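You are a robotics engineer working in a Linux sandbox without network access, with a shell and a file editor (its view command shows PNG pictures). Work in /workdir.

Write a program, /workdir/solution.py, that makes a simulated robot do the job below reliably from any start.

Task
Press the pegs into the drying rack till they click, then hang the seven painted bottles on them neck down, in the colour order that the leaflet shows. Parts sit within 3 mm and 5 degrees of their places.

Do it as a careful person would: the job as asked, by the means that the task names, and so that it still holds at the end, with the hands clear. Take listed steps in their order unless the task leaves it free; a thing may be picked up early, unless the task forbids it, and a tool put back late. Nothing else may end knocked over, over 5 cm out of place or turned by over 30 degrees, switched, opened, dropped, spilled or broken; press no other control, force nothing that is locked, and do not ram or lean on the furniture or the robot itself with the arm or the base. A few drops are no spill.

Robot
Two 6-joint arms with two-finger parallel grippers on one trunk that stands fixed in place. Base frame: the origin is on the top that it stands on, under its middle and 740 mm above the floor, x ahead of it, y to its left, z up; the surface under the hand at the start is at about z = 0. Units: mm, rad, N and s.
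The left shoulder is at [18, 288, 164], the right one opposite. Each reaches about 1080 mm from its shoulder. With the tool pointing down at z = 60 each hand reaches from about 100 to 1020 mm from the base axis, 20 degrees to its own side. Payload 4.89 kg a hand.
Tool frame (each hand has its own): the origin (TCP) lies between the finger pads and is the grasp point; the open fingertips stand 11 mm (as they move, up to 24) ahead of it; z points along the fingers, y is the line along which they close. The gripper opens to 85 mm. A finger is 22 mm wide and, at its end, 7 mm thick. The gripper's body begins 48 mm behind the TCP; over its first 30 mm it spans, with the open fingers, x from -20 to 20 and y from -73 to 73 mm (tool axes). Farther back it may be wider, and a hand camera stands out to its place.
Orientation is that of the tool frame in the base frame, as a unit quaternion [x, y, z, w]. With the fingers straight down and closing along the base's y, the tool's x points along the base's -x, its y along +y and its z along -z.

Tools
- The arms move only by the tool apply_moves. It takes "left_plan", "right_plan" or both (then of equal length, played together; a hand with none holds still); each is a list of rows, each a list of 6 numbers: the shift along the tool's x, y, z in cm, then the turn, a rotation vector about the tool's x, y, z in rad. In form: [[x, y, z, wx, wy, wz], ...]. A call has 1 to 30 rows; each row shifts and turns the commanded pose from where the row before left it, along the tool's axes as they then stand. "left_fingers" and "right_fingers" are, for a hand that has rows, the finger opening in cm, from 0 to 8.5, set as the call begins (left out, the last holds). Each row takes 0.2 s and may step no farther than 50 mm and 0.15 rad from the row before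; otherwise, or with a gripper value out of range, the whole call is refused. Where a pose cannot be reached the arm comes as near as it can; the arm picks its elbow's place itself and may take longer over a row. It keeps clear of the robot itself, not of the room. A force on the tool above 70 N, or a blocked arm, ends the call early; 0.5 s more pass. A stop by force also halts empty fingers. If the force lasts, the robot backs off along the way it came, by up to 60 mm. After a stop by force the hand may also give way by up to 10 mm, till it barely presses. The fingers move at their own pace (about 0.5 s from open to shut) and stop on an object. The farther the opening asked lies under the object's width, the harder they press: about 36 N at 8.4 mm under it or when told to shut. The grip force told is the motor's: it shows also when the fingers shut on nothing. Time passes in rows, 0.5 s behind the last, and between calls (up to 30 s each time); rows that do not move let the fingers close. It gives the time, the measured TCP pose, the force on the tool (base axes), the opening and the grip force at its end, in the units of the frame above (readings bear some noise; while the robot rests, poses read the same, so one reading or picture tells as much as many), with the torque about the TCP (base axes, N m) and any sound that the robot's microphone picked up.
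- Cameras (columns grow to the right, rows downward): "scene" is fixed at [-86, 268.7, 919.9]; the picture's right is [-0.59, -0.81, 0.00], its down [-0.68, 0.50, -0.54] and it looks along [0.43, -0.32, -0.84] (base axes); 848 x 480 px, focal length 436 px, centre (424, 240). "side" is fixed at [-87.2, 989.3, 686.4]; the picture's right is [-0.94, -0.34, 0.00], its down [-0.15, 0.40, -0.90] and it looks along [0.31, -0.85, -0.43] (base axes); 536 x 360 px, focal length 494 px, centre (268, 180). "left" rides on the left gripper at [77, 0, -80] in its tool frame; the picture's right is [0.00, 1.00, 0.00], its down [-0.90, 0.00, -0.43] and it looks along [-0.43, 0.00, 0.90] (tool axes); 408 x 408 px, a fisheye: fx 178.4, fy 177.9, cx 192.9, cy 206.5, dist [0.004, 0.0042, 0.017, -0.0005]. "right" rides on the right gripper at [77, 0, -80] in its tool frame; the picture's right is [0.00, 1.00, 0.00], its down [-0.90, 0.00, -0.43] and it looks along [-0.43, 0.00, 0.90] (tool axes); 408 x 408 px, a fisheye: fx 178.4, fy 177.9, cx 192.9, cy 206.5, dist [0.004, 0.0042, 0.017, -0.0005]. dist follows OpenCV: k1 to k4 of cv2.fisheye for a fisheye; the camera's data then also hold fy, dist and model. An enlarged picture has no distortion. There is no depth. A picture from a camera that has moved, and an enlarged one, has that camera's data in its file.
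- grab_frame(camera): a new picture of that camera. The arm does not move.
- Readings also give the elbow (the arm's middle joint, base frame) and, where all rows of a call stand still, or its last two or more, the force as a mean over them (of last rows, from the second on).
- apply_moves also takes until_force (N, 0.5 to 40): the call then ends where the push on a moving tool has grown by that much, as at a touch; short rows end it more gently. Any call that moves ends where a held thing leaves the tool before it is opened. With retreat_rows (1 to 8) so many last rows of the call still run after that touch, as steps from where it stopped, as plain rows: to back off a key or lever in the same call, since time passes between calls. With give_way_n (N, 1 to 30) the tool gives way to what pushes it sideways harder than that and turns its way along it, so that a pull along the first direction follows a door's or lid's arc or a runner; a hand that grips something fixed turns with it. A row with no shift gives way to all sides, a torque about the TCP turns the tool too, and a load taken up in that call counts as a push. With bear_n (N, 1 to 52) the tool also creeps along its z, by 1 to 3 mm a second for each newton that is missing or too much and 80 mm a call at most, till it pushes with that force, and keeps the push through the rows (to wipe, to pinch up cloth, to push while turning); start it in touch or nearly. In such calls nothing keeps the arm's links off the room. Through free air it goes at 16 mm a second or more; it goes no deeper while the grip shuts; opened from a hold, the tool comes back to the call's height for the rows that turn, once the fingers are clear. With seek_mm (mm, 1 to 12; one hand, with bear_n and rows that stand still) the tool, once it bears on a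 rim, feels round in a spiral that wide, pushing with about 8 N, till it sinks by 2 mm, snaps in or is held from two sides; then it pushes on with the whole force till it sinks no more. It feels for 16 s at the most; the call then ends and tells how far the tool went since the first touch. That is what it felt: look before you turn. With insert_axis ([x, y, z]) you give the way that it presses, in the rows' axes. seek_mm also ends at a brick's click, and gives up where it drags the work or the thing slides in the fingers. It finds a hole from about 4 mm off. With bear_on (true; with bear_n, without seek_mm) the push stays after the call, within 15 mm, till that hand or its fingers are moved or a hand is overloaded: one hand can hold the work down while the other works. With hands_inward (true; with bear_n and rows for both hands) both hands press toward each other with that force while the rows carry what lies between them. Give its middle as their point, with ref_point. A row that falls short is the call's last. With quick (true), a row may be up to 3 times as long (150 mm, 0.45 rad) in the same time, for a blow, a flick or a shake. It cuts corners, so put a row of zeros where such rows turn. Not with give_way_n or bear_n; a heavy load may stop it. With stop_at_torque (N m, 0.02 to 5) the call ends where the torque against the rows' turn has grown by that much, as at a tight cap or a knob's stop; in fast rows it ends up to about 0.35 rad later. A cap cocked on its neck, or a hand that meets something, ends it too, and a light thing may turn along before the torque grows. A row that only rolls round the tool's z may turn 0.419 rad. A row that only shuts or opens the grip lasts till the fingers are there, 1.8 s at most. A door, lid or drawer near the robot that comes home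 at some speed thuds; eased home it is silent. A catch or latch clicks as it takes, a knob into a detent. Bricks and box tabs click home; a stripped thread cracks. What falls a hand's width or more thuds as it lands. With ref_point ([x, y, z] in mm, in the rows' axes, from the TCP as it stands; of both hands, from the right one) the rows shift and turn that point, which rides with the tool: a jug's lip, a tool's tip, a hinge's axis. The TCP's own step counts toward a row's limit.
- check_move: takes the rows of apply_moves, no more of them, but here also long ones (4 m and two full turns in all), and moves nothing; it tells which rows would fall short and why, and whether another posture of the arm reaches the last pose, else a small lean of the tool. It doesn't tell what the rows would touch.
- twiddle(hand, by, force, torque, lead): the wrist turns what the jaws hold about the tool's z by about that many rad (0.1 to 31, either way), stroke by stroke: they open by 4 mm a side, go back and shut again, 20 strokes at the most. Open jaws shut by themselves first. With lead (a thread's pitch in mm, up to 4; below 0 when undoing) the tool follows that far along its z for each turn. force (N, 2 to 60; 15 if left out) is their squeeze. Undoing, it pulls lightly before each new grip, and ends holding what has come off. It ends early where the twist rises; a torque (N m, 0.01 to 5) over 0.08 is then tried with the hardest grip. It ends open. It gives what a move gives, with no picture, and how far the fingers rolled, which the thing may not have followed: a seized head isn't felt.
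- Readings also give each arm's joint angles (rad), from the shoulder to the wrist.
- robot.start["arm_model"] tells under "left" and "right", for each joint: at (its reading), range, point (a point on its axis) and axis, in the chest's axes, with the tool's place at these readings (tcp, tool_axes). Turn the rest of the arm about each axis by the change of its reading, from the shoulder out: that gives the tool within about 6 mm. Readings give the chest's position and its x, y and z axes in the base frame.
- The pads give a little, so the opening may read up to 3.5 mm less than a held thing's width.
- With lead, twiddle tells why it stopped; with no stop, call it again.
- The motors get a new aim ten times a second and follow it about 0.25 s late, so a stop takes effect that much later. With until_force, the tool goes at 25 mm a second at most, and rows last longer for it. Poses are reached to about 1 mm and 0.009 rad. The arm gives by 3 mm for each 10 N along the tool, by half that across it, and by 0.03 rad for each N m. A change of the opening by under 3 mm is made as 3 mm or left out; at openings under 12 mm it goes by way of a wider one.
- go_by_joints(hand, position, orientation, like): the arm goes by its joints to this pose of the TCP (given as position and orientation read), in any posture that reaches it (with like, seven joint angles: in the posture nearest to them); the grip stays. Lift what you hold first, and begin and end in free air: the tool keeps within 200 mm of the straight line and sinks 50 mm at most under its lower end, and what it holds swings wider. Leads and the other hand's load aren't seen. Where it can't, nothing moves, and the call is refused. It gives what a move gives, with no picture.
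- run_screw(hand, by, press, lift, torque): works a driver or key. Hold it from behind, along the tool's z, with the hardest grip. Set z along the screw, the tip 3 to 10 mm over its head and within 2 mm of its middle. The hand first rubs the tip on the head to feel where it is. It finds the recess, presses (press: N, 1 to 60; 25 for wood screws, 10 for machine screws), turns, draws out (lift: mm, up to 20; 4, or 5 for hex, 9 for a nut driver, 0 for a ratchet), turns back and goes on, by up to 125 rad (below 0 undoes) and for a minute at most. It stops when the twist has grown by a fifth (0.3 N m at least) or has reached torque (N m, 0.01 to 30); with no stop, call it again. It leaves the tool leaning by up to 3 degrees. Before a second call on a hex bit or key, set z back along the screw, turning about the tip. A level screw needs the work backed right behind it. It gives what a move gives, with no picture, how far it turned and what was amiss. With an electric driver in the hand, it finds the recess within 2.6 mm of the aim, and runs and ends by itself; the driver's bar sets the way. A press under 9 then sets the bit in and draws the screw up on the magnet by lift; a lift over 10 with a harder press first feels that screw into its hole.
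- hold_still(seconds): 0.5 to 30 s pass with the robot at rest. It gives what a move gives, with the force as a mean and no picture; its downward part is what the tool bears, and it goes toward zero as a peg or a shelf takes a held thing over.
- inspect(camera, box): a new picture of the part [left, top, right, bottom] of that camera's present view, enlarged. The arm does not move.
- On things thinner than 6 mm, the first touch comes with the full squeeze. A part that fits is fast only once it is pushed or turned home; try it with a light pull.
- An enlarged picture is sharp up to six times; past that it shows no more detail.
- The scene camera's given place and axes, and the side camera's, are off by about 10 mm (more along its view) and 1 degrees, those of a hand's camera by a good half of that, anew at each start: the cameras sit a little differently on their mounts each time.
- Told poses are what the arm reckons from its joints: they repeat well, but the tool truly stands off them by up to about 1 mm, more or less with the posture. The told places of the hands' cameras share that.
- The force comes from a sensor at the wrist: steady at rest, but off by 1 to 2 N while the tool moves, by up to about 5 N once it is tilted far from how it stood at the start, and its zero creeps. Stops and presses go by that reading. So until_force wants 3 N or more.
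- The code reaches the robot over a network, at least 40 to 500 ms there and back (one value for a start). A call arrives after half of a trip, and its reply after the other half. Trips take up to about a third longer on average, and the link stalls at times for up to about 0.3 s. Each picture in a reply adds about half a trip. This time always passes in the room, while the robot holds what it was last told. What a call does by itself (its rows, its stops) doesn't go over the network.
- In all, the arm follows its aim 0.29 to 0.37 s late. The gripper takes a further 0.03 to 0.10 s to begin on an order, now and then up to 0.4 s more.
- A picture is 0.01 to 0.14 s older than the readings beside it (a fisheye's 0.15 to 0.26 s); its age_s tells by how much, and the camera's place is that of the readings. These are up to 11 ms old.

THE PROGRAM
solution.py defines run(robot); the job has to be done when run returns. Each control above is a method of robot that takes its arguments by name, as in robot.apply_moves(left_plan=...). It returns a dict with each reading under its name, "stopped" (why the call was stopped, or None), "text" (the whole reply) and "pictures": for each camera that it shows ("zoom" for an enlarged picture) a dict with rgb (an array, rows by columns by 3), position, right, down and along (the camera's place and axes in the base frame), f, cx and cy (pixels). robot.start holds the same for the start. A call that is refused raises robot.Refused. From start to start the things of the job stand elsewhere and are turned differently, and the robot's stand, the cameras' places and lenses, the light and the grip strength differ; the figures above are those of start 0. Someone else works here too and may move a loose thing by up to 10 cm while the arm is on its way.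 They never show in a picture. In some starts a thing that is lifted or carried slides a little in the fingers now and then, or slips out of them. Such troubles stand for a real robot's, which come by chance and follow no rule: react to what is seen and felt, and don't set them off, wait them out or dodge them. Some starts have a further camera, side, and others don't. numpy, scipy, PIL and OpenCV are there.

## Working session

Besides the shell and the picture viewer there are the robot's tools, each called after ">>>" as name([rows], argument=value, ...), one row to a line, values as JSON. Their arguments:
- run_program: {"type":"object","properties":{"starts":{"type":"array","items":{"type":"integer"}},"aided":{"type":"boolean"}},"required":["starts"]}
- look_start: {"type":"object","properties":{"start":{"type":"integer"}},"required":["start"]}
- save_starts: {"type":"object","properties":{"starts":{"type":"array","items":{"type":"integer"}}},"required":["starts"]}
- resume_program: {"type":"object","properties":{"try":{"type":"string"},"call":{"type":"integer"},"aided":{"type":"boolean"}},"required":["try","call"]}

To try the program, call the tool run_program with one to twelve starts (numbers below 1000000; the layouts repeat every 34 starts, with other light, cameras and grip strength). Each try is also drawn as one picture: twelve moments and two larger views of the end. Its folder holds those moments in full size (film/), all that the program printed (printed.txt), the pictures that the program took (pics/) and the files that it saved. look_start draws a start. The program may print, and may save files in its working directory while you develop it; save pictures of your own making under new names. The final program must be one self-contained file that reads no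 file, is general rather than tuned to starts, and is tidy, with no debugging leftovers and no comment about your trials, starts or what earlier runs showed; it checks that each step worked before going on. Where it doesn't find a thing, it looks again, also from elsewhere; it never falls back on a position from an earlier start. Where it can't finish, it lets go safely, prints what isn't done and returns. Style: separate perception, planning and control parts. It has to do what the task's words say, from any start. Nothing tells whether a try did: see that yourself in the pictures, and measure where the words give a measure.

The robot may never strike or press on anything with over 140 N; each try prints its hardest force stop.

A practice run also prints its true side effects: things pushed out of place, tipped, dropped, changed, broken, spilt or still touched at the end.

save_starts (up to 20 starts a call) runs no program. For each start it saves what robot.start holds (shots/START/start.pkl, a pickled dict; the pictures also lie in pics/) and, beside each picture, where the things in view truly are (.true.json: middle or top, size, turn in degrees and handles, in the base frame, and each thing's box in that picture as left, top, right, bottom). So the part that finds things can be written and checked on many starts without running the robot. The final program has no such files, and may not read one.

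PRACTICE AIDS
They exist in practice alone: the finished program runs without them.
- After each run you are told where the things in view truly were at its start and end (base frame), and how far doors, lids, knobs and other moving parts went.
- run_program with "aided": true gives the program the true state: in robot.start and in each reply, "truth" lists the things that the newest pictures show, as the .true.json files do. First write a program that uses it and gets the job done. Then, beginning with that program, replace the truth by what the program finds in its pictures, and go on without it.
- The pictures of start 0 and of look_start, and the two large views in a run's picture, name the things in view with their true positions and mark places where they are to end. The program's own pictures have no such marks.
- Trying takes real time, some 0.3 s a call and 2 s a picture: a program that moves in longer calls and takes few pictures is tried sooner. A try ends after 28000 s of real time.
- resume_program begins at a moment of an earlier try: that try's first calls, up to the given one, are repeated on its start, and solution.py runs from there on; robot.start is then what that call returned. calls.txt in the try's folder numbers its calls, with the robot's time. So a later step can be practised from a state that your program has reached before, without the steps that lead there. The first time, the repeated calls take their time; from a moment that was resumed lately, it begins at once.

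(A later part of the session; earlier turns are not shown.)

```bash
cd /workdir; cat src/d1_plan.py src/d3_choice.py
```

```text
# ======================================================================================
# Planning: the arms' kinematics and bulk, the room, and ways through it
# ======================================================================================

class Arm:
    """Kinematics of one arm. A joint vector holds its six moving joints; arrays of them work too. Pans is the range
    that its first joint is kept to, and failed lists the postures in which a step has not worked."""

    MOVING = [0, 1, 3, 4, 5, 6]

    def __init__(self, model, chest):
        points, axes = np.array(model["point"]), np.array(model["axis"])
        self.base = points[0] + chest
        self.sense = np.sign(axes[0][2])
        self.limits = np.array(model["range"])[self.MOVING]
        inward = self.sense * axes[1]
        self.offsets = (points[[1, 3, 5]] - points[0]) @ inward
        self.pans, self.failed = tuple(self.limits[0]), []
        self.upper = norm(np.cross(points[3] - points[1], inward))
        self.fore = norm(np.cross(points[4] - points[3], inward))
        self.wrist = abs(dot(points[6] - points[5], axes[5]))
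        self.hand = abs(dot(model["tcp"] - points[5], axes[6]))

    def skeleton(self, q):
        """The shoulder's axis, the elbow and wrist in the arm's plane, the wrist link's way, and the tool's pose."""
        q = np.asarray(q, float)
        ahead = heading(self.sense * q[..., 0])
        inward = self.sense * np.cross(Z, ahead)

        def leaning(angle):
            return np.sin(angle)[..., None] * ahead + np.cos(angle)[..., None] * Z

        pitch = q[..., 1] + q[..., 2] - q[..., 3]
        elbow = self.base + self.upper * leaning(q[..., 1])
        wrist = elbow + self.fore * leaning(q[..., 1] + q[..., 2])
        link = leaning(pitch + np.pi / 2)
        z = -leaning(pitch) * np.sin(q[..., 4:5]) + inward * np.cos(q[..., 4:5])
        x = -link * np.cos(q[..., 5:6]) - self.sense * np.cross(z, link) * np.sin(q[..., 5:6])
        tcp = wrist + self.offsets[2] * inward + self.wrist * link + self.hand * z
        return inward, elbow, wrist, link, pose_of(tcp, x, z)

    def pose(self, q):
        return self.skeleton(q)[-1]

    def joints(self, pose):
        """The elbow-up joint angles for a pose of the tool, with NaN where it is out of reach."""
        x, z = pose[..., :3, 0], pose[..., :3, 2]
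        centre = pose[..., :3, 3] - self.hand * z - self.base
        with np.errstate(invalid="ignore"):
            pan = np.arctan2(centre[..., 1], centre[..., 0])
            pan = pan - self.sense * np.arcsin(self.offsets[2] / norm(centre[..., :2]))
            ahead = heading(pan)
            bend = np.arccos(np.clip(self.sense * dot(z, np.cross(Z, ahead)), -1, 1))
            pitch = np.arctan2(-dot(z, ahead), -z[..., 2])
            link = np.cos(pitch)[..., None] * ahead - np.sin(pitch)[..., None] * Z
            wrist = centre - self.wrist * link
            out, up = dot(wrist, ahead), wrist[..., 2]
            elbow = np.arccos((out ** 2 + up ** 2 - self.upper ** 2 - self.fore ** 2) / (2 * self.upper * self.fore))
            lift = np.arctan2(out, up) - np.arctan2(self.fore * np.sin(elbow), self.upper + self.fore * np.cos(elbow))
            roll = np.arctan2(-self.sense * dot(x, np.cross(z, link)), -dot(x, link))
            q = np.stack([self.sense * pan, lift, elbow, lift + elbow - pitch, bend, roll], -1)
            middle = self.limits.mean(1)
            return (q - middle + np.pi) % (2 * np.pi) - np.pi + middle

    def ease(self, q):
        """How far (rad, roughly) a posture is from joint limits and singular postures; below 0 it is of no use."""
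        q = np.asarray(q, float)
        out = (self.upper * np.sin(q[..., 1]) + self.fore * np.sin(q[..., 1] + q[..., 2])
               + self.wrist * np.cos(q[..., 1] + q[..., 2] - q[..., 3]))
        limits = np.minimum(q - self.limits[:, 0], self.limits[:, 1] - q).min(-1) - 0.06
        worst = np.min([limits, q[..., 2] - 0.3, q[..., 4] - 0.3, np.pi - 0.3 - q[..., 4], (out - 90) / 150], 0)
        return np.where((q[..., 0] >= self.pans[0]) & (q[..., 0] <= self.pans[1]), np.nan_to_num(worst, nan=-1.0), -1.0)


MOUNT, UPPER, FORE, WRIST, BODY, FINGER, LOAD = range(7)


def fingertip_reach(gap):
    """How far the fingertips stand ahead of the TCP at that opening."""
    return min(24.0, np.sqrt(57.2 ** 2 - (gap / 2 - 4.5) ** 2) - 32)


def hand_balls(gap, load=None):
    """Balls (x, y, z, radius, group) in the tool's frame that stand for the gripper and what it holds."""
    tip, half = fingertip_reach(gap), gap / 2
    balls = [(0, 0, z, 42, BODY) for z in (-125, -155, -185, -215, -245, -268)]
    balls += [(84, 0, -102, 21, BODY), (55, 0, -117, 11, BODY), (-42, 0, -99, 21, BODY), (-42, 0, -116, 21, BODY)]
    for side in (-1, 1):
        balls += [(0, side * 11, -68, 21, BODY), (0, side * 22, -88, 25, BODY)]
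        knuckle, heel = np.array([half + 20, tip - 56]), np.array([54 + gap / 9, -64 - gap / 4])
        for share in (0, 0.5, 1):
            y, z = knuckle + share * (heel - knuckle)
            balls += [(x, side * y, z, 13, BODY) for x in (-8, 8)]
        balls += [(x, side * (half + 7), tip - 47, 9, BODY) for x in (-7, 7)]
        balls += [(x, side * (half + 3.5), tip - 3.5, 3.6, FINGER) for x in (-7.5, 0, 7.5)]
        balls += [(x, side * (half + 6.5), tip - back, 6.6, FINGER) for x in (-5, 5) for back in (12, 22, 32)]
    if load is not None:
        for height in np.linspace(6, load.shape.length - 6, 9):
            balls.append((*load.point(height), max(load.shape.radius_at(height) + 1, 8), LOAD))
    return np.array(balls, float)


class Bulk:
    """One arm with its hand as a set of balls."""

    FOOT = 4

    def __init__(self, arm, gap, load=None):
        self.arm, self.gap, self.hand = arm, gap, hand_balls(gap, load)
        shoulder, elbow, wrist = arm.offsets
        # Each row: share of the upper arm, of the forearm, mm inward, along the wrist link, up, ahead, radius, group.
        links = [(0, 0, 0, 0, up, 0, radius, MOUNT) for up, radius in ((-150, 78), (-100, 63), (-50, 63), (5, 66))]
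        links += [(0, 0, inward, 0, 0, 0, 62, MOUNT) for inward in np.linspace(50, shoulder + 12, 5)]
        links += [(0, 0, inward, 0, -28, ahead, 44, MOUNT) for inward in shoulder + np.array([-70, -35, -5, 25])
                  for ahead in (-32, 32)]
        links += [(share, 0, shoulder, 0, 0, 0, 58 if share < 0.2 else 51, UPPER) for share in np.linspace(0.1, 0.9, 9)]
        links += [(1, 0, inward, 0, 0, 0, 65, UPPER) for inward in np.linspace(elbow + 15, shoulder + 15, 4)]
        links += [(1, share, elbow, 0, 0, 0, 56 if share < 0.2 else 44, FORE) for share in np.linspace(0.1, 0.9, 9)]
        links += [(1, 1, inward, 0, 0, 0, 46, FORE) for inward in np.linspace(elbow - 20, wrist - 45, 4)]
        links += [(1, 1, wrist, along, 0, 0, 46, WRIST) for along in (-22, 15, 52)]
        self.links = np.array(links, float)
        self.radius = np.r_[self.links[:, 6], self.hand[:, 3]]
        self.group = np.r_[self.links[:, 7], self.hand[:, 4]].astype(int)

    def centres(self, q):
        """The balls' middles, as an array of postures by balls by 3."""
        inward, elbow, wrist, link, pose = self.arm.skeleton(np.atleast_2d(q))
        ways = np.stack([elbow - self.arm.base, wrist - elbow, inward, link, np.broadcast_to(Z, link.shape),
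                         self.arm.sense * np.cross(inward, Z)], 1)
        hand = self.hand[:, :3] @ pose[:, :3, :3].transpose(0, 2, 1) + pose[:, None, :3, 3]
        return np.concatenate([self.arm.base + self.links[:, :6] @ ways, hand], 1)

    def balls(self, q):
        """The balls (x, y, z, radius, group) in one posture."""
        return np.c_[self.centres(q)[0], self.radius, self.group]


def ball_gaps(centres, radius, others, other_radius):
    """For each ball of the first set, the gap to the nearest ball of the second."""
    squares = dot(centres, centres)[..., None] + dot(others, others)[..., None, :]
    squares = squares - 2 * centres @ np.swapaxes(others, -1, -2)
    return (np.sqrt(np.maximum(squares, 0)) - other_radius).min(-1) - radius


def corner_distance(excess):
    """Signed distance to a box-like solid, from how far a point lies beyond each pair of its faces."""
    return norm(np.maximum(excess, 0)) + np.minimum(excess.max(-1), 0)


def box_distance(points, pose, half):
    return corner_distance(np.abs((points - pose[:3, 3]) @ pose[:3, :3]) - half)


def part_distance(points, part):
    offset = points - part.foot
    height = offset @ part.axis
    aside = np.sqrt(np.maximum(dot(offset, offset) - height ** 2, 0)) - part.shape.radius_at(height)
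    return corner_distance(np.stack([aside, np.abs(height - part.shape.length / 2) - part.shape.length / 2], -1))


TRUNK = np.array([(0, 0, 25, 55), (0, 0, 75, 50), (25, 0, 100, 36), (-60, 0, 105, 52)]
                 + [(62, y, 100, 20) for y in (-15, 0, 15)]
                 + [(-0.31 * up, 0, 110 + up, min(30 + up / 20, 42)) for up in range(0, 800, 35)], float)
CLUTTER_TOP, BOTTLE_TOP = 105.0, 150.0


@dataclass
class Room:
    """What an arm has to keep off besides the table: parts, boxes (pose, half size) and the other arm's balls.
    Caution is a further margin from the robot itself."""

    parts: list
    boxes: list
    other: np.ndarray = None
    floor: float = 0.0
    caution: float = 0.0

    def without(self, *parts):
        return replace(self, parts=[part for part in self.parts if part not in parts])

    def distance(self, points):
        distance = points[..., 2] - self.floor
        for pose, half in self.boxes:
            distance = np.minimum(distance, box_distance(points, pose, half))
        for part in self.parts:
            near = norm(points - part.middle) < 200
            distance[near] = np.minimum(distance[near], part_distance(points[near], part))
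        return distance


# The room that each group of balls is to have around it: in passing, and on the straight last stretch to a part.
PASSING = np.array([3.0, 25, 25, 25, 22, 22, 20])
WORKING = np.array([2.0, 12, 12, 12, 4, 0.5, -1e3])


def ball_slack(bulk, centres, room, margins, target=None):
    """How many mm each ball has to spare beyond its margin; below 0 it is too near to something.

    The target is a part that the fingers may touch, but not the rest of the hand."""
    radius, group = bulk.radius, bulk.group
    spare = room.distance(centres) - radius - margins[group]
    spare[:, group == MOUNT] = 1e3
    shoulder = np.flatnonzero(group == MOUNT)[Bulk.FOOT:]
    spare[:, shoulder] = Room(room.parts, []).distance(centres[:, shoulder]) - radius[shoulder] - margins[MOUNT]

    def limit(chosen, gaps):
        spare[:, chosen] = np.minimum(spare[:, chosen], gaps)

    def keep_apart(chosen, others, other_radius):
        limit(chosen, ball_gaps(centres[:, chosen], radius[chosen], others, other_radius) - room.caution)

    high = (group > UPPER) & (group < BODY) if margins is WORKING else group > UPPER
    limit(high, centres[:, high, 2] - radius[high] - (CLUTTER_TOP if margins is WORKING else BOTTLE_TOP))
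    if target is not None:
        body = group == BODY
        limit(body, part_distance(centres[:, body], target) - radius[body] + 1)
    inner, fore = group <= UPPER, group == FORE
    keep_apart(group >= WRIST, centres[:, inner], radius[inner] + 26)
    keep_apart((group >= BODY) & (radius < 40), centres[:, fore], radius[fore] + 10)
    keep_apart((group > MOUNT) & (margins[group] > 0), TRUNK[:, :3], TRUNK[:, 3] + 12)
    keep_apart(group >= WRIST, centres[0, :Bulk.FOOT] * [1, -1, 1], radius[:Bulk.FOOT] + 42)
    if room.other is not None:
        of_links = room.other[:, 4] < BODY
        keep_apart((group > MOUNT) & (group < BODY), room.other[:, :3], room.other[:, 3] + 42)
        keep_apart((group >= BODY) & (margins[group] > 0), room.other[:, :3],
                   room.other[:, 3] + np.where(of_links, 42, margins[BODY] + 2))
    return spare


def slack(bulk, q, room, margins, target=None):
    """For each posture, the least that any ball has to spare; a posture of no use gets far less than 0."""
    q = np.atleast_2d(q)
    usable = bulk.arm.ease(q) >= 0
    spare = np.full(len(q), -1e3)
    if usable.any():
        spare[usable] = ball_slack(bulk, bulk.centres(q[usable]), room, margins, target).min(1)
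    return spare


def free_pans(bulk, q, parts):
    """How far an arm may pan each way from this posture before its low shoulder comes too near to a part."""
    shoulder, ends = np.flatnonzero(bulk.group == MOUNT)[Bulk.FOOT:], []
    for limit in bulk.arm.limits[0]:
        postures = np.tile(q, (150, 1))
        postures[:, 0] = np.linspace(q[0], limit, 150)
        gaps = (Room(parts, []).distance(bulk.centres(postures)[:, shoulder]) - bulk.radius[shoulder]).min(1)
        blocked = np.r_[gaps[1:] < min(PASSING[MOUNT], gaps[0] - 0.2), True]
        ends.append(postures[np.argmax(blocked), 0] + 0.005 * np.sign(limit))
    return tuple(ends)


JOINT_REACH = np.array([700.0, 700, 550, 380, 330, 130])


def travel(a, b):
    """Roughly how far, in mm, the hand moves between two postures."""
    return norm((np.asarray(b) - a) * JOINT_REACH)


def find_way(bulk, start, goal, room, singular_too=False):
    """Postures from start to goal such that the straight joint moves between them are free, or None."""
    arm, random = bulk.arm, np.random.default_rng(0)
    end_centres = bulk.centres([start, goal])
    end_lack = np.minimum(ball_slack(bulk, end_centres, room, PASSING) - 1, 0)
    least_ease = -np.inf if singular_too else min(arm.ease(start), arm.ease(goal), 0) - 0.01

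    def free(a, b):
        q = np.linspace(a, b, int(travel(a, b) / 25) + 2)
        if arm.ease(q).min() < least_ease:
            return False
        for offset in range(min(3, len(q))):
            centres = bulk.centres(q[offset::3])
            # A ball that is tight for room at an end of the way may stay so while it is near that end.
            nearness = np.clip(2 - norm(centres[:, None] - end_centres) / 70, 0, 1)
            if (ball_slack(bulk, centres, room, PASSING) < (end_lack * nearness).min(1)).any():
                return False
        return True

    def shortened(way):
        for _ in range(2):
            dense = np.concatenate([np.linspace(a, b, 4)[:-1] for a, b in zip(way, way[1:])] + [way[-1:]])
            way, at = [dense[0]], 0
            while at < len(dense) - 1:
                at = next(i for i in range(len(dense) - 1, at, -1) if i == at + 1 or free(dense[at], dense[i]))
                way.append(dense[at])
            way = way[::-1]
        return way

    if free(start, goal):
        return [start, goal]
    trees = [[np.array(start)]], [[np.array(goal)]]
    for attempt in range(500):
        grown, other = trees[attempt % 2], trees[1 - attempt % 2]
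        sample = start + random.random() * (goal - start) + random.normal(0, 0.25 + attempt / 500, 6)
        sample = np.clip(sample, arm.limits[:, 0] + 0.1, arm.limits[:, 1] - 0.1)
        branch = min(grown, key=lambda way: travel(way[-1], sample))
        sample = branch[-1] + (sample - branch[-1]) * min(1, 400 / travel(branch[-1], sample))
        if free(branch[-1], sample):
            grown.append(branch + [sample])
            meeting = min(other, key=lambda way: travel(way[-1], sample))
            if free(sample, meeting[-1]):
                way = grown[-1] + meeting[::-1]
                return shortened(way[::-1] if attempt % 2 else way)
    return None


def parking_postures(roll):
    """Postures with the hand high up and pointing down, in which an arm may wait."""
    return np.array([(pan, lift, elbow, lift + elbow, np.pi / 2, roll) for pan in (-0.9, -0.5, -0.2, 0.05, 0.5, 1.0)
                     for lift, elbow in ((-0.3, 1.65), (-0.3, 1.2))])


def sight_poses(mount, target, distances, leans, bearings=8, rolls=12):
    """Tool poses whose camera has the target a little above its picture's middle, clear of the fingers.

    A lean is the angle between the line of sight and straight down."""
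    sights = np.array([(distance, lean, bearing, roll) for distance in distances for lean in leans
                       for bearing in np.arange(bearings if lean else 1) * 2 * np.pi / bearings
                       for roll in np.arange(rolls) * 2 * np.pi / rolls])
    distance, lean, bearing, roll = sights.T
    line = np.sin(lean)[:, None] * heading(bearing) - np.cos(lean)[:, None] * Z
    cameras = pose_of(target - distance[:, None] * line, heading(roll), line)
    return cameras @ pose_from_vector([0, 0, 0, -0.2, 0, 0]) @ np.linalg.inv(mount), line


@dataclass
class Errand:
    """How a loose part gets to its place in the rack: the reach that takes it and the one that mounts it."""

    part: Part
    pick: Reach
    mount: Reach


def choose_errand(goal, parts, arms, postures, room):
    """The handiest errand that brings one of these parts to the goal, or None."""

    def options(part, choices, plays):
        best = {}
        for hand in HANDS:
            for reach in reaches(hand, arms[hand], part, choices, plays, room.without(part)):
                reach.cost += 0.15 * travel(postures[hand], reach.clear)
                best[hand, reach.grip] = min(reach, best.get((hand, reach.grip), reach), key=lambda one: one.cost)
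        return best.values()

    mounts, errands, hopeless = options(goal, mounting_grips(goal.shape), MOUNTING_PLAYS), [], set()
    for part in parts if mounts else []:
        picks = options(part, (side_grips if part.lying else end_grips)(part.shape), plays_for(part))
        for pick, mount in itertools.product(picks, mounts):
            direct = np.allclose(pick.grip.load.foot, mount.grip.load.foot)
            if direct == (pick.hand == mount.hand) and (direct or abs(pick.grip.height - mount.grip.height) > 25):
                errands.append(Errand(part, pick, mount))
    for errand in sorted(errands, key=lambda errand: errand.pick.cost + errand.mount.cost):
        pick, mount = errand.pick, errand.mount
        if pick.hand == mount.hand:
            return errand
        kind = (pick.hand, *pick.grip.load.foot.round(), *mount.grip.load.foot.round())
        if kind not in hopeless:
            giver = Bulk(arms[pick.hand], pick.grip.width, pick.grip.load)
            taker = Bulk(arms[mount.hand], mount.grip.width + 2 * PASSING_PLAY)
            if next(meetings(giver, pick.grip.load, taker, mount.grip, (pick.raised, mount.raised), room), None):
                return errand
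            hopeless.add(kind)
    return None
```

```bash
cd /workdir; cat src/d2_grips.py src/e_control.py
```

```text
# ======================================================================================
# Planning: grips, and how the hands get at a part and pass it on
# ======================================================================================

@dataclass(frozen=True)
class Grip:
    """A way to hold a part: the part in the tool's frame, the height at which the pads meet it, and a cost."""

    load: Part
    height: float
    cost: float

    @property
    def width(self):
        return 2 * self.load.shape.radius_at(self.height)


def grips(shape, height, depth, tilts, cost=0.0):
    """Grips with that height of the part so far ahead of the TCP. A tilt is the angle from the tool's z to the
    part's axis; each further one costs more."""
    made = []
    for rank, tilt in enumerate(np.radians(tilts)):
        for side in (1, -1)[:2 if abs(np.sin(tilt)) > 0.01 else 1]:
            axis = np.array([side * np.sin(tilt), 0, np.cos(tilt)])
            made.append(Grip(Part(shape, depth * Z - height * axis, axis), height, cost + 250 * rank))
    return made


def end_grips(shape):
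    """Grips at the top of a peg or the neck of a bottle."""
    if shape in PEGS:
        return grips(shape, shape.length - 22, 2, (180, 165, 150, 135))
    return grips(shape, shape.length - 9, 12 if shape is MINI else 8, (180, 165, 150, 135))


def side_grips(shape):
    """Grips for a part that lies; they leave the end free by which it is mounted."""
    if shape in PEGS:
        return grips(shape, 45, 19.5, (90,))
    return (grips(shape, 0.46 * shape.length, 7, (110, 90, 130, 78))
            + grips(shape, shape.length - 10, 12, (110, 90, 130), 400) + grips(shape, shape.length - 10, 19, (90,), 900))


def mounting_grips(shape):
    """Grips with which a part is put into the rack or on its peg."""
    return end_grips(shape) if shape in PEGS else grips(shape, 16, 5, (0, 15, 30))


def holding_poses(load, foot, axis, count):
    """Tool poses, spread around the axis, that have the load there. The first one closes level. Takes arrays too."""
    level = np.cross(Z, axis)
    level = unit(np.where(norm(level)[..., None] < 0.05, Y - axis[..., 1:2] * axis, level))
    turns = (np.arange(count) * 2 * np.pi / count).reshape((count,) + (1,) * np.ndim(axis))
    frames = pose_of(foot, np.cos(turns) * level + np.sin(turns) * np.cross(axis, level), axis)
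    return frames @ np.linalg.inv(pose_of(load.foot, Y, load.axis))


def nearest_holding_pose(pose, load, part):
    """The tool pose that has the load where the part is, turned as little as can be from the given pose."""
    turn = Rotation.align_vectors(part.axis, pose[:3, :3] @ load.axis)[0].as_matrix() @ pose[:3, :3]
    return pose_of(part.foot - turn @ load.foot, turn[:, 0], turn[:, 2])


def backed_off(pose, distance):
    return shifted(pose, -distance * pose[..., :3, 2])


def slack_along(bulk, stops, room, target=None):
    """The slack of straight moves, given as an array of stops by moves of tool poses, and the postures at the stops."""
    q = bulk.arm.joints(np.array(stops))
    spare = np.where((bulk.arm.ease(q) >= 0).all(0) & (np.abs(np.diff(q, axis=0)) < 0.6).all((0, 2)), 1e3, -1e3)
    for postures in q:
        free = spare >= 0
        spare[free] = np.minimum(spare[free], slack(bulk, postures[free], room, WORKING, target))
    return spare, q


def strain(arm, q):
    """A cost for nearness to joint limits, to singular postures and to those that have failed."""
    return 1500 * np.maximum(0.35 - arm.ease(q), 0) + sum(1500 * np.exp(-(travel(q, bad) / 130) ** 2) for bad in arm.failed)


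@dataclass
class Reach:
    """How a hand gets at a place: its pose there, the lift that takes the part away, and the arm's postures when
    backed off empty and when raised laden."""

    hand: str
    grip: Grip
    opening: float
    pose: np.ndarray
    lift: np.ndarray
    clear: np.ndarray
    raised: np.ndarray
    cost: float


BACK_OFF, CARRY_HEIGHT = 75.0, 205.0


def reaches(hand, arm, part, choices, plays, room):
    """The free reaches for a part with these grips. A play tells how far each finger stands off the part; the
    first one that has room is used."""
    lowest = min(part.foot[2], part.end[2])
    found, lift = [], (CARRY_HEIGHT - lowest) * Z
    if part.lying:
        room = replace(room, floor=lowest - part.shape.radius)
        if norm(part.middle) < 190:
            lift += 0.25 * lift[2] * unit(part.middle * [1, 1, 0])
    for grip in choices:
        poses = holding_poses(grip.load, part.foot, part.axis, 36 if part.lying else 24)
        poses = poses[(poses[:, 2, 2] < -0.5) & (np.abs(poses[:, 2, 1]) < 0.55)]
        spare, up = slack_along(Bulk(arm, grip.width, grip.load),
                                [shifted(poses, share * lift) for share in (0, 0.15, 0.4, 0.7, 1)], room)
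        poses, up = poses[spare >= 0], up[:, spare >= 0]
        for rank, (one, two) in enumerate(plays):
            aside = shifted(poses, poses[:, :3, 1] * (one - two) / 2)
            opening = grip.width + one + two
            spare, back = slack_along(Bulk(arm, opening), [backed_off(aside, share * BACK_OFF) for share in (0, 0.2, 0.5, 1)],
                                      room, part)
            cost = (grip.cost + 120 * rank + 45 * np.maximum(8 - spare, 0) + strain(arm, np.r_[up, back]).max(0)
                    + 900 * np.abs(poses[:, 2, 1]) * part.lying)
            found += [Reach(hand, grip, opening, aside[i], lift, back[-1, i], up[-1, i], cost[i])
                      for i in np.flatnonzero(spare >= 0)]
            poses, up = poses[spare < 3], up[:, spare < 3]
    return found


def plays_for(part):
    """How far the two fingers may stand off a loose part as they come, the best first."""
    if part.shape in PEGS:
        return (9, 9), (5, 5)
    return ((15, 15), (9, 9), (5, 5)) + (((7, 1), (1, 7)) if part.lying else ())


MOUNTING_PLAYS = ((4, 4),)
PASSING_PLAY = 9.0


PRESS_HOVER = 30.0


def press_postures(arm, peg, roll, room):
    """Costs and postures from which the shut fingertips come straight down on a peg; roll is the tool's present x."""
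    turns = np.arctan2(roll[1], roll[0]) + np.arange(12) * np.pi / 6
    for lean in (0.0, 0.15):
        downs = np.array([np.sin(lean) * heading(turn) - np.cos(lean) * Z for turn in turns[::2 if lean else 12]])
        poses = backed_off(pose_of(peg.end, heading(turns)[:, None], downs).reshape(-1, 4, 4), fingertip_reach(0))
        spare, q = slack_along(Bulk(arm, 0), [backed_off(poses, PRESS_HOVER), backed_off(poses, -15)], room)
        if (spare >= 0).any():
            return [(5000 * lean + strain(arm, q[0, i]), q[0, i]) for i in np.flatnonzero(spare >= 0)]
    return []


@dataclass
class Meeting:
    """Postures for passing a part on: the giver's and the taker's, each at the part and backed off from it."""

    giving: np.ndarray
    leaving: np.ndarray
    taking: np.ndarray
    clear: np.ndarray


def sphere_points(count):
    index = np.arange(count) + 0.5
    height = 1 - 2 * index / count
    return heading(2.39996 * index) * np.sqrt(1 - height ** 2)[:, None] + height[:, None] * Z


def meetings(giver, load, taker, grip, near, room):
    """Yields meetings of two hands, the handiest first. Giver and taker are their bulks; near holds a posture for
    each that it comes from or goes on to."""
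    middles = np.array(list(itertools.product((300, 380, 460), (-240, -120, 0, 120, 240), (330, 400, 480))), float)
    middles, axes = (a.reshape(-1, 3) for a in np.broadcast_arrays(middles[:, None], sphere_points(90)))
    feet = middles - axes * load.shape.length / 2
    costs, poses = [], []
    for bulk, held, posture in zip((giver, taker), (load, grip.load), near):
        poses.append(holding_poses(held, feet, axes, 12))
        q = bulk.arm.joints(poses[-1])
        high = backed_off(poses[-1], bulk.arm.hand + 40)[..., 2, 3] > 200
        cost = 0.5 * travel(posture, q) + 2 * strain(bulk.arm, q) + 0.7 * middles[:, 2]
        costs.append(np.where(high & (bulk.arm.ease(q) > 0.05), cost, np.inf))
    total, emptied = costs[0].min(0) + costs[1].min(0), Bulk(giver.arm, giver.gap + PASSING_PLAY)
    for index in np.argsort(total)[:min(150, np.isfinite(total).sum())]:
        part = Part(load.shape, feet[index], axes[index])
        ways = np.array([[backed_off(one[:, index], share * BACK_OFF) for share in (0, 0.5, 1)] for one in poses])
        giving, taking = giver.arm.joints(ways[0]), taker.arm.joints(ways[1])
        free = [np.isfinite(cost[:, index]) & np.all([slack(bulk, stop, room, PASSING) >= 0 for stop in q[::2]], 0)
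                for cost, bulk, q in zip(costs, (giver, taker), (giving, taking))]
        for i in sorted(np.flatnonzero(free[0]), key=lambda i: costs[0][i, index])[:4 if free[1].any() else 0]:
            spare, _ = slack_along(taker, ways[1], replace(room, other=emptied.balls(giving[0, i])), part)
            cost = np.where(free[1] & (spare >= 0), costs[1][:, index] + 40 * np.maximum(8 - spare, 0), np.inf)
            k = np.argmin(cost)
            if np.isfinite(cost[k]):
                beside = replace(room, other=taker.balls(taking[0, k]))
                if slack_along(emptied, ways[0][:, [i]], beside)[0][0] >= 0:
                    yield Meeting(giving[0, i], giving[-1, i], taking[0, k], taking[-1, k])
                    break


# ======================================================================================
# Control: moves, grips and pictures
# ======================================================================================

class Dropped(Trouble):
    """What a hand held has left it."""


def other_hand(hand):
    return HANDS[1 - HANDS.index(hand)]


def eased_shares(length):
    """Shares of a move that is so many full rows long, reached row by row with a soft start and end."""
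    count = 1
    while True:
        index = np.arange(count)
        speed = np.minimum(np.minimum(0.35 * (index + 1), 0.09 * (count - index) ** 1.7), 1)
        if speed.sum() >= length:
            return np.cumsum(speed) / speed.sum()
        count += 1


class Rig:
    """The robot's controls in terms of poses and postures, with the newest readings."""

    ROW_SHIFT, ROW_TURN, ROW_JOINT, MOST_ROWS = 44.0, 0.135, 0.16, 30

    def __init__(self, robot):
        self.robot, self.state = robot, robot.start
        chest = np.array(self.state["chest position"])
        self.arms = {hand: Arm(self.state["arm_model"][hand], chest) for hand in HANDS}
        self.aim = {hand: self.pose(hand) for hand in HANDS}
        self.load = {hand: None for hand in HANDS}
        self.fixes = {hand: np.eye(4) for hand in HANDS}
        self.lens = {hand: View(self.state["pictures"][hand], hand, {}, None) for hand in HANDS}
        self.told_mount = {hand: np.linalg.inv(self.pose(hand)) @ self.lens[hand].told for hand in HANDS}

    def pose(self, hand):
        pose = np.eye(4)
        pose[:3, :3] = Rotation.from_quat(self.state[hand + "_orientation"]).as_matrix()
        pose[:3, 3] = self.state[hand + "_position"]
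        return pose

    def joints(self, hand):
        return np.array(self.state[hand + "_joint angles"])[Arm.MOVING]

    def gap(self, hand):
        return self.state[hand + "_finger_gap"]

    def force(self, hand):
        return np.array(self.state.get(hand + "_mean force", self.state[hand + "_wrist_force"]))

    def mount(self, hand):
        """The pose of the hand's camera in its tool frame."""
        return self.told_mount[hand] @ self.fixes[hand]

    def bulk(self, hand):
        return Bulk(self.arms[hand], np.clip(self.gap(hand), 0, 85), self.load[hand])

    def balls(self, hand):
        return self.bulk(hand).balls(self.joints(hand))

    def rows(self, hand, poses):
        poses = [self.aim[hand]] + list(poses)
        return [(step_between(a, b) * [0.1, 0.1, 0.1, 1, 1, 1]).tolist() for a, b in zip(poses, poses[1:])]

    def play(self, hand, poses, gap=None, **options):
        """One call through these poses. Returns why it stopped early, or None."""
        if gap is not None:
            options[hand + "_fingers"] = float(np.clip(gap, 0, 85)) / 10
        self.state = self.robot.apply_moves(**{hand + "_plan": self.rows(hand, poses)}, **options)
        stopped = self.state["stopped"]
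        self.aim[hand] = self.pose(hand) if stopped else poses[-1]
        return stopped

    def run_along(self, hand, pose_at, length, rest, gap=None):
        """Play a move, given as a function of its share done, that is so many full rows long. After rows of rest the
        arm has settled, and its next move is reckoned from where it is measured to be."""
        pieces = int(length / (self.MOST_ROWS - 8 - rest)) + 1
        for piece in range(pieces):
            poses = [pose_at((piece + share) / pieces) for share in eased_shares(length / pieces)]
            stopped = self.play(hand, poses + poses[-1:] * (rest if piece == pieces - 1 else 0), gap)
            if stopped:
                return stopped
        if rest:
            self.aim[hand] = self.pose(hand)
        return None

    def would_reach(self, hand, way):
        """Ask the robot whether it would go through these postures without falling short."""
        done = np.r_[0, np.cumsum(travel(way[:-1], way[1:]) + 1e-6)]
        shares = np.linspace(0, done[-1], self.MOST_ROWS + 1)[1:]
        poses = self.arms[hand].pose(np.stack([np.interp(shares, done, joint) for joint in np.transpose(way)], 1))
        try:
            return "fall short" not in self.robot.check_move(**{hand + "_plan": self.rows(hand, poses)})["text"]
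        except self.robot.Refused:
            return False

    def follow(self, hand, way, gap=None, pace=1.0):
        """Go through these postures. Returns why it stopped early, or None."""
        arm = self.arms[hand]
        dense = np.concatenate([np.linspace(a, b, 40)[1:] for a, b in zip(way, way[1:])])
        dense = np.r_[[way[0]], dense]
        poses = arm.pose(dense)
        turns = Rotation.from_matrix(poses[:-1, :3, :3].transpose(0, 2, 1) @ poses[1:, :3, :3]).magnitude()
        effort = np.max([norm(np.diff(poses[:, :3, 3], axis=0)) / self.ROW_SHIFT, turns / self.ROW_TURN,
                         np.abs(np.diff(dense, axis=0)).max(1) / self.ROW_JOINT], 0) / pace + 1e-9
        done = np.r_[0, np.cumsum(effort)]

        def pose_at(share):
            return arm.pose([np.interp(share * done[-1], done, joint) for joint in dense.T])

        return self.run_along(hand, pose_at, done[-1], 1, gap)

    def slide(self, hand, goal, speed=120.0, gap=None, rest=1):
        """Go straight to a pose, at most so many mm a second. Returns why it stopped early, or None."""
        start = self.aim[hand]
        step = step_between(start, goal)
        length = max(norm(step[:3]) / min(0.2 * speed, self.ROW_SHIFT), norm(step[3:]) / (0.7 * self.ROW_TURN))
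        return self.run_along(hand, lambda share: start @ pose_from_vector(share * step), length, rest, gap)

    def feel(self, hand, goal, force, step=4.0):
        """Go slowly and straight toward a pose till the push has grown by that force. Returns why it stopped, or None."""
        start = self.aim[hand]
        way = step_between(start, goal)
        count = int(np.clip(np.ceil(norm(way[:3]) / step), 1, self.MOST_ROWS))
        return self.play(hand, [start @ pose_from_vector(way * (i + 1) / count) for i in range(count)], until_force=force)

    def press(self, hand, force, seconds):
        """Push along the fingers with that force. Tells whether something was heard to snap in."""
        self.play(hand, [self.aim[hand]] * round(seconds / 0.2), bear_n=force)
        self.aim[hand] = backed_off(self.pose(hand), -0.3 * norm(self.force(hand)))
        return any(sound in self.state["text"].partition("heard")[2] for sound in ("snap", "click"))

    def set_gap(self, hand, gap):
        self.play(hand, [self.aim[hand]] * 3, gap)
        return self.gap(hand)

    def swing(self, hand, q):
        """Go to a posture by the joints, which may pass singular postures."""
        pose = self.arms[hand].pose(q)
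        self.state = self.robot.go_by_joints(hand=hand, position=pose[:3, 3].tolist(), like=np.insert(q, 2, 0).tolist(),
                                             orientation=Rotation.from_matrix(pose[:3, :3]).as_quat().tolist())
        self.aim[hand] = self.pose(hand)

    def view_of(self, picture, camera):
        balls = np.concatenate([self.balls(hand)[:, :4] for hand in HANDS] + [TRUNK])
        return View(picture, camera, self.fixes, balls)

    def picture(self, camera):
        return self.view_of(self.robot.grab_frame(camera=camera)["pictures"][camera], camera)

    def close_up(self, hand, points, border=10.0):
        """An enlarged picture by a hand's camera that holds these points and so many mm around them."""
        lens, camera = self.lens[hand], self.pose(hand) @ self.mount(hand)
        points = np.atleast_2d(points)
        pixels = lens.project(points, camera)
        pad = (border * lens.focal[0] / norm(points - camera[:3, 3]))[:, None]
        low, high = (pixels - pad).min(0), (pixels + pad).max(0)
        middle, half = np.clip((low + high) / 2, 50, lens.size - 50), np.clip((high - low) / 2, 22, 125)
        box = np.r_[np.maximum(middle - half, 0), np.minimum(middle + half, lens.size)].round().astype(int).tolist()
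        return self.view_of(self.robot.inspect(camera=hand, box=box)["pictures"]["zoom"], hand)
```

```bash
cd /workdir; cat src/f_mover.py src/h_handler.py w/data.py w/p3.py w/mont.py w/fake.py w/t1.py
```

```text
class Mover:
    """Takes the arms through the room, one at a time; the other one makes way where it has to."""

    def __init__(self, rig, bench):
        self.rig, self.bench = rig, bench

    def room(self, hand=None):
        """The room as it is known now; for a hand, with the other arm where it stands."""
        return Room(self.bench.parts, list(self.bench.boxes.values()), hand and self.rig.balls(other_hand(hand)))

    def limit_pans(self):
        """Keep the shoulders off the parts that stand near them."""
        for hand, arm in self.rig.arms.items():
            arm.pans = free_pans(self.rig.bulk(hand), self.rig.joints(hand), self.bench.parts)

    def check(self, stopped=None):
        for holder, load in self.rig.load.items():
            if load is not None and self.rig.gap(holder) < 4:
                self.rig.load[holder] = None
                raise Dropped(f"the {load} has left the {holder} hand")
        if stopped:
            raise Trouble(stopped)

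    def travel(self, hand, goal, later=(), gap=None):
        """Go to a posture if there is a free way to it and on through the later ones, and tell whether there was."""
        rig = self.rig
        for caution in (0, 25):
            way = find_way(rig.bulk(hand), rig.joints(hand), goal, replace(self.room(hand), caution=caution))
            if way is None:
                return False
            if rig.would_reach(hand, np.array([*way, *later])):
                break
        else:
            return False
        self.check(rig.follow(hand, way, gap, pace=1.0 if rig.load[hand] is None else 0.8))
        miss = step_between(rig.pose(hand), rig.arms[hand].pose(goal))
        if norm(miss[:3]) > 8 or norm(miss[3:]) > 0.04:
            raise Trouble(f"the {hand} arm fell short of its goal")
        return True

    def make_way(self, hand, postures, anyway=False):
        """Park the other arm if it stands in the way of this one's postures."""
        rig, other = self.rig, other_hand(hand)
        centres, bulk = rig.bulk(hand).centres(postures), rig.bulk(other)
        swept = np.c_[centres.reshape(-1, 3), np.tile(rig.bulk(hand).radius, len(centres))]

        def apart(q):
            return ball_gaps(bulk.centres(q)[:, Bulk.FOOT:], bulk.radius[Bulk.FOOT:], swept[:, :3], swept[:, 3]).min(1)

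        if apart(rig.joints(other))[0] > 55 and not anyway:
            return
        places = parking_postures(np.clip(rig.joints(other)[5], -2, 2))
        places = places[slack(bulk, places, self.room(other), PASSING) >= 0]
        for q in sorted(places, key=lambda q: travel(rig.joints(other), q) - 12 * min(apart(q)[0], 120)):
            if self.travel(other, q):
                return

    def go(self, hand, goal, later=(), gap=None):
        """Go to a posture; the other arm also makes way for the later postures."""
        rig = self.rig
        passed = [*np.linspace(rig.joints(hand), goal, 6)[2:], *later]
        for anyway in (False, True):
            self.make_way(hand, passed, anyway)
            if self.travel(hand, goal, later, gap):
                return
        rig.arms[hand].failed.append(goal)
        raise Trouble(f"there is no free way for the {hand} arm")

    def rise(self, hand, height):
        """Lift the hand straight up to that height, or as near to it as the arm reaches."""
        rig = self.rig
        start = rig.aim[hand]
        poses = [shifted(start, up * Z) for up in np.linspace(height - start[2, 3], 0, 8, endpoint=False) if up > 0]
        for pose in poses:
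            if rig.arms[hand].ease(rig.arms[hand].joints(pose)) >= 0:
                return self.check(rig.slide(hand, pose, 200, rest=0))

    def unfold(self, hand):
        """Bring an arm that stands in a posture of another kind into the elbow-up one."""
        rig = self.rig
        for goal in parking_postures(0.0)[[7, 9, 11]]:
            if rig.arms[hand].ease(rig.joints(hand)) >= 0:
                return
            way = find_way(rig.bulk(hand), rig.joints(hand), goal, self.room(hand), singular_too=True) or []
            try:
                for a, b in zip(way, way[1:]):
                    for q in np.linspace(a, b, int(travel(a, b) / 350) + 2)[1:]:
                        rig.swing(hand, q)
            except rig.robot.Refused:
                continue

    def look_from(self, hands, target, distances, leans, merit=None):
        """Aim the camera of one of these hands at the target, from where the merit of the sight less the way there
        is highest. The merit is a function of the tool poses and the lines of sight. Returns the hand."""
        rig, options = self.rig, []
        for hand in hands:
            poses, lines = sight_poses(rig.mount(hand), target, distances, leans)
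            q = rig.arms[hand].joints(poses)
            worth = -travel(rig.joints(hand), q) + (0 if merit is None else merit(poses, lines))
            worth += 400 * np.minimum(rig.arms[hand].ease(q), 0.25)
            options += [(worth[i], hand, q[i]) for i in np.flatnonzero((rig.arms[hand].ease(q) >= 0) & np.isfinite(worth))]
        room, bulks, failures = self.room(), {hand: rig.bulk(hand) for hand in hands}, 0
        for _, hand, q in sorted(options, key=lambda option: -option[0]):
            balls = bulks[hand].balls(q)
            eye = (rig.arms[hand].pose(q) @ rig.mount(hand))[:3, 3]
            if slack(bulks[hand], q, room, PASSING)[0] < 0 or hidden(eye, target, balls[balls[:, 4] < BODY]):
                continue
            try:
                self.go(hand, q)
                return hand
            except Dropped:
                raise
            except Trouble:
                failures += 1
                if failures > 2:
                    break
        raise Trouble("no camera gets a sight of the place")


class Moved(Trouble):
    """A part is not where it was seen before."""


class Handler:
    """The steps of the work, each with a check that it has worked."""

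    TOUCH, PRESS = 6.0, 50.0

    def __init__(self, rig, mover, scout, bench):
        self.rig, self.mover, self.scout, self.bench = rig, mover, scout, bench

    def close_on(self, hand, pose, part, width):
        """Feel forward to the pose, shut the fingers and make sure that they hold the part."""
        rig, start = self.rig, self.rig.aim[hand]
        stopped = rig.feel(hand, pose, self.TOUCH)
        opening, short = rig.gap(hand), norm(rig.pose(hand)[:3, 3] - pose[:3, 3])
        if not stopped or short < 4:
            if -5 < rig.set_gap(hand, 0) - width < 5:
                return
            stopped = f"the fingers shut to {rig.gap(hand):.0f} mm"
            rig.set_gap(hand, opening)
        rig.slide(hand, start, rest=0)
        raise Moved(f"the {hand} hand missed the {part}: {stopped}")

    def let_go(self, hand, play):
        """Open the fingers by that much each and back the hand off."""
        rig = self.rig
        rig.load[hand] = None
        rig.set_gap(hand, rig.gap(hand) + 2 * play + 1)
        self.mover.check(rig.slide(hand, backed_off(rig.aim[hand], BACK_OFF), 160))

    def take(self, part, reach):
        """Look at a loose part once more from just above it, grip it and lift it."""
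        rig, hand, load = self.rig, reach.hand, reach.grip.load
        self.mover.go(hand, reach.clear, [rig.arms[hand].joints(reach.pose), reach.raised], reach.opening)
        seen = self.scout.confirm(hand, part)
        pose = nearest_holding_pose(reach.pose, part.moved(np.linalg.inv(reach.pose)), seen)
        self.mover.check(rig.slide(hand, backed_off(pose, BACK_OFF - 15), gap=reach.opening, rest=0))
        self.close_on(hand, pose, part, reach.grip.width)
        self.bench.loose.remove(part)
        rig.load[hand] = replace(load, colour=part.colour)
        self.mover.check(rig.slide(hand, shifted(rig.aim[hand], reach.lift), 150))
        self.scout.measure_load(hand)

    def pass_on(self, giver, grip, bound_for):
        """Give the load to the other hand, which takes it with that grip and is then bound for that posture."""
        rig, mover, taker = self.rig, self.mover, other_hand(giver)
        opening = grip.width + 2 * PASSING_PLAY
        found = meetings(rig.bulk(giver), rig.load[giver], Bulk(rig.arms[taker], opening), grip,
                         (rig.joints(giver), bound_for), mover.room())
        for meeting in itertools.islice(found, 4):
            mover.go(giver, meeting.giving, [meeting.leaving])
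            if mover.travel(taker, meeting.clear, [meeting.taking], opening):
                break
            rig.arms[taker].failed.append(meeting.clear)
        else:
            raise Trouble("the hands find no place to meet")
        self.scout.measure_load(giver, helper=taker)
        part = rig.load[giver].moved(rig.pose(giver))
        pose = nearest_holding_pose(rig.arms[taker].pose(meeting.taking), grip.load, part)
        mover.check(rig.slide(taker, backed_off(pose, BACK_OFF - 15), gap=opening, rest=0))
        self.close_on(taker, pose, part, grip.width)
        rig.load[taker] = replace(grip.load, colour=part.colour)
        self.let_go(giver, 10)

    def bring_over(self, hand, goal, entry):
        """Carry the load to the rack and hover with its lower end just over the entry point, lined up for the goal."""
        rig, mover = self.rig, self.mover
        grip = Grip(rig.load[hand], 16 if goal.shape in BOTTLES else 50, 0)
        options = reaches(hand, rig.arms[hand], goal, [grip], MOUNTING_PLAYS, mover.room())
        if not options:
            raise Trouble(f"the {hand} hand has no room to mount the {goal}")
        reach = min(options, key=lambda reach: reach.cost + 0.15 * travel(rig.joints(hand), reach.raised))
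        mover.go(hand, reach.raised, [rig.arms[hand].joints(reach.pose)])
        hovering = replace(goal, foot=goal.foot + (entry[2] + 14 - min(goal.foot[2], goal.end[2])) * Z)
        self.scout.measure_load(hand)
        for _ in range(3):
            mover.check(rig.slide(hand, nearest_holding_pose(rig.aim[hand], rig.load[hand], hovering)))
            before = rig.load[hand]
            self.scout.measure_load(hand)
            if max(norm(before.foot - rig.load[hand].foot), norm(before.end - rig.load[hand].end)) < 1.5:
                break
        pose = nearest_holding_pose(rig.aim[hand], rig.load[hand], hovering)
        mover.check(rig.slide(hand, pose, rest=0))
        return shifted(pose, goal.foot - hovering.foot)

    def plant_peg(self, hand, index):
        """Stick the held peg into a hole, deep enough to stand there."""
        rig, goal = self.rig, self.bench.seated_peg(index)
        for _ in range(3):
            seat = self.bring_over(hand, goal, self.bench.hole(index))
            hover = rig.aim[hand]
            rig.feel(hand, seat, 8, step=2.5)
            self.mover.check()
            short = rig.pose(hand)[2, 3] - seat[2, 3]
            print('  peg short',round(short,1))
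            if short < HOLE_DEPTH - 6:
                self.bench.pegs[index] = replace(goal, foot=goal.foot + short * Z)
                return self.let_go(hand, 4)
            self.mover.check(rig.slide(hand, hover, rest=0))
        raise Trouble(f"the {goal} does not go into its hole")

    def press_peg(self, index):
        """Press a peg that stands in its hole home with the shut fingertips."""
        rig, mover, peg, goal = self.rig, self.mover, self.bench.pegs[index], self.bench.seated_peg(index)
        options = [(cost + travel(rig.joints(hand), q), hand, q) for hand in HANDS
                   for cost, q in press_postures(rig.arms[hand], peg, rig.aim[hand][:3, 0], mover.room().without(peg))]
        if not options:
            raise Trouble(f"no hand has room to press the {peg}")
        _, hand, q = min(options, key=lambda option: option[0])
        mover.go(hand, q, gap=0)
        over, tips = rig.arms[hand].pose(q), fingertip_reach(0)
        for seconds in (1.6, 3.0):
            mover.check(rig.slide(hand, backed_off(over, 8 - PRESS_HOVER), gap=0, rest=0))
            rig.feel(hand, backed_off(over, -PRESS_HOVER - HOLE_DEPTH), 4)
            clicked = rig.press(hand, self.PRESS, seconds)
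            proud = place(rig.pose(hand), tips * Z)[2] - goal.end[2]
            print('  press',clicked,round(proud,1),rig.force(hand))
            mover.check(rig.slide(hand, over))
            if proud < (2.0 if clicked else 0.0):
                self.bench.pegs[index] = goal
                return self.bench.clicked.add(index)
        raise Trouble(f"the {peg} does not click home")

    def hang_bottle(self, hand, index):
        """Lower the held bottle over a peg till the peg bears it, and let go."""
        rig, goal = self.rig, self.bench.hung_bottle(index)
        for _ in range(3):
            seat = self.bring_over(hand, goal, self.bench.pegs[index].end)
            hover = rig.aim[hand]
            rig.feel(hand, shifted(seat, -8 * Z), 4, step=5)
            self.mover.check()
            short = rig.pose(hand)[2, 3] - seat[2, 3]
            print('  bottle short',round(short,1),bool(rig.state['stopped']))
            if short < 10:
                self.bench.bottles[index] = goal
                return self.let_go(hand, 4)
            self.mover.check(rig.slide(hand, hover, rest=0))
        raise Trouble(f"the {goal} does not go over its peg")
import pickle,numpy as np
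def load(M,path,fixes=None):
    d=pickle.load(open(path,'rb')); fixes={h:np.eye(4) for h in M.HANDS} if fixes is None else fixes; out=[]
    for l in d['log']:
        p=dict(rgb=l['rgb'],right=l['told'][:3,0],down=l['told'][:3,1],along=l['told'][:3,2],position=l['told'][:3,3],f=l['focal'][0],fy=l['focal'][1],cx=l['centre'][0],cy=l['centre'][1])
        if l['dist'] is not None: p.update(model='fisheye',dist=l['dist'])
        v=M.View(p,l['camera'],fixes,l['balls'].astype(float)); v.tag=l['tag']; v.extra=l.get('extra'); v.tcp=l.get('tcp'); out.append(v)
    return out,d,fixes
# confirm views: perturb the true part, fit, compare
from ds import *
import sys
M=build(); rnd=np.random.default_rng(1); ims=[]; R=[]
def draw(v,p,col=(0,255,0)):
    im=v.rgb[...,::-1].copy(); tr=M.Trace(v,*M.part_outline(p,v.eye),np.zeros((0,4)))
    for q in v.project(tr.points): cv2.circle(im,tuple(q.round().astype(int)),1,col,-1)
    return im
if __name__=='__main__':
  for run in RUNS[:12]:
    V,d,fx=get(M,run); t=time.time()
    for v in V:
        if v.tag!='confirm': continue
        sh={s.name:s for s in M.BOTTLES+M.PEGS}[v.extra[0]]; p=M.Part(sh,v.extra[1],v.extra[2])
        if not any(M.norm(np.array(x['centre'])-p.middle)<3 for x in v.l['truth']) or (p.lying and p.middle[2]>27): continue
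        g=p.moved(M.shifted(np.eye(4),np.r_[rnd.normal(0,3,2),0])); F=M.pose_of(g.middle,M.X,M.Z)
        f,fit=M.fit_part([v],g,F,[4,4,0.7,0,0,0.06] if p.lying else [4,4,0.7,0.004,0.004,0])
        e=np.r_[f.middle-p.middle,np.degrees(M.angle_between(f.axis,p.axis))]; R.append((sh.name,p.lying,e,fit.clarity,fit.seen,run)); ims.append(draw(v,f))
    print(run,round(time.time()-t,1),end='; ')
  print()
  for k in sorted({r[:2] for r in R}):
    S=[r for r in R if r[:2]==k]; E=np.array([r[2] for r in S]); print(k,len(S),E.mean(0),E.std(0),np.abs(E).max(0),np.percentile([r[3] for r in S],[0,10,50,100]))
  bad=np.argsort([-M.norm(r[2][:2]) for r in R])[:10]; print([(R[i][2],round(R[i][3],2)) for i in bad])
  mont.mont([ims[i] for i in bad],'a.png',5,0.9)
import sys,cv2,numpy as np
def mont(files,out,cols,scale=1.0,labels=None):
    ims=[cv2.imread(f) if isinstance(f,str) else f for f in files]
    h=max(i.shape[0] for i in ims); w=max(i.shape[1] for i in ims)
    rows=(len(ims)+cols-1)//cols
    M=np.zeros((rows*h,cols*w,3),np.uint8)
    for k,i in enumerate(ims):
        i=i.copy()
        if labels: cv2.putText(i,str(labels[k]),(5,20),0,0.7,(0,255,255),2)
        M[k//cols*h:k//cols*h+i.shape[0],k%cols*w:k%cols*w+i.shape[1]]=i
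    if scale!=1: M=cv2.resize(M,None,fx=scale,fy=scale,interpolation=cv2.INTER_AREA if scale<1 else cv2.INTER_CUBIC)
    cv2.imwrite(out,M)
"""kinematic stand-in for the robot, to try planning offline"""
import sys,copy; sys.path.insert(0,'/workdir/w')
import numpy as np
from truth import start,things
class Fake:
    class Refused(Exception): pass
    def __init__(s,n,M):
        s.M=M; s.n=n; s.start=start(n); s.start['truth']=things(n); s.st={k:v for k,v in s.start.items() if k not in('pictures',)}
        s.arms={h:M.Arm(s.start['arm_model'][h],np.array(s.start['chest position'])) for h in M.HANDS}; s.calls=0
        s.T={h:s.arms[h].pose(np.array(s.st[h+'_joint angles'])[M.Arm.MOVING]) for h in M.HANDS}
        s.mount={h:np.linalg.inv(s.T[h])@M.View(s.start['pictures'][h],h,{},None).told for h in M.HANDS}
    def setq(s,h,q):
        s.T[h]=T=s.arms[h].pose(q); s.st[h+'_joint angles']=list(np.insert(q,2,0)); s.st[h+'_position']=list(T[:3,3]); s.st[h+'_orientation']=list(s.M.Rotation.from_matrix(T[:3,:3]).as_quat())
    def apply_moves(s,**k):
        s.calls+=1
        for h in s.M.HANDS:
            if h+'_plan' in k:
                rows=k[h+'_plan']; assert 1<=len(rows)<=30,len(rows); T=s.T[h]
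                for r in rows:
                    r=np.array(r); assert np.linalg.norm(r[:3])<=5 and np.linalg.norm(r[3:])<=0.15,r
                    T=T@s.M.pose_from_vector(r*[10,10,10,1,1,1])
                if np.abs(rows).max()>1e-9: s.setq(h,s.arms[h].joints(T))
                s.st['time']+=0.2*len(rows)+0.7
                if h+'_fingers' in k:
                    g=k[h+'_fingers']*10
                    if g==0 and len(rows)==3: g=sys._getframe(3).f_locals.get('width',0)
                    s.st[h+'_finger_gap']=g
        s.st['text']='heard: snap' if 'bear_n' in k else '';s.st['stopped']=None
        if 0: pass
        return dict(s.st)
    def go_by_joints(s,hand,position,orientation,like):
        s.setq(hand,np.array(like)[s.M.Arm.MOVING]); s.st['time']+=1.5; return dict(s.st)
    def pic(s,h):
        p=dict(s.start['pictures'][h]); C=s.T[h]@s.mount[h]; p['right'],p['down'],p['along'],p['position']=C[:3].T; return p
    def grab_frame(s,camera): return dict(pictures={camera:s.pic(camera)})
    def inspect(s,camera,box): return dict(pictures={'zoom':s.pic(camera)})
    def check_move(s,**k): return dict(text='every row is in reach')
import sys,time,io,contextlib,os; sys.path[:0]=['/workdir','/workdir/w']
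import solution as M
from fake import Fake
d=f'/tmp/x/{os.getpid()}'; os.makedirs(d,exist_ok=True); os.chdir(d)
for n in map(int,sys.argv[1:]):
    t=time.time(); f=Fake(n,M); o=io.StringIO()
    with contextlib.redirect_stdout(o): M.run(f)
    out=open('out.txt').read(); print(n,round(f.st['time']),f.calls,round(time.time()-t,1),[l[:400] for l in out.split('\n') if l.startswith(('NO','DONE','solution','TROUBLE'))],flush=True)
    if len(sys.argv)==2: print('\n'.join(l for l in out.split('\n') if not l.startswith('  ') or l.startswith('  File')))
```

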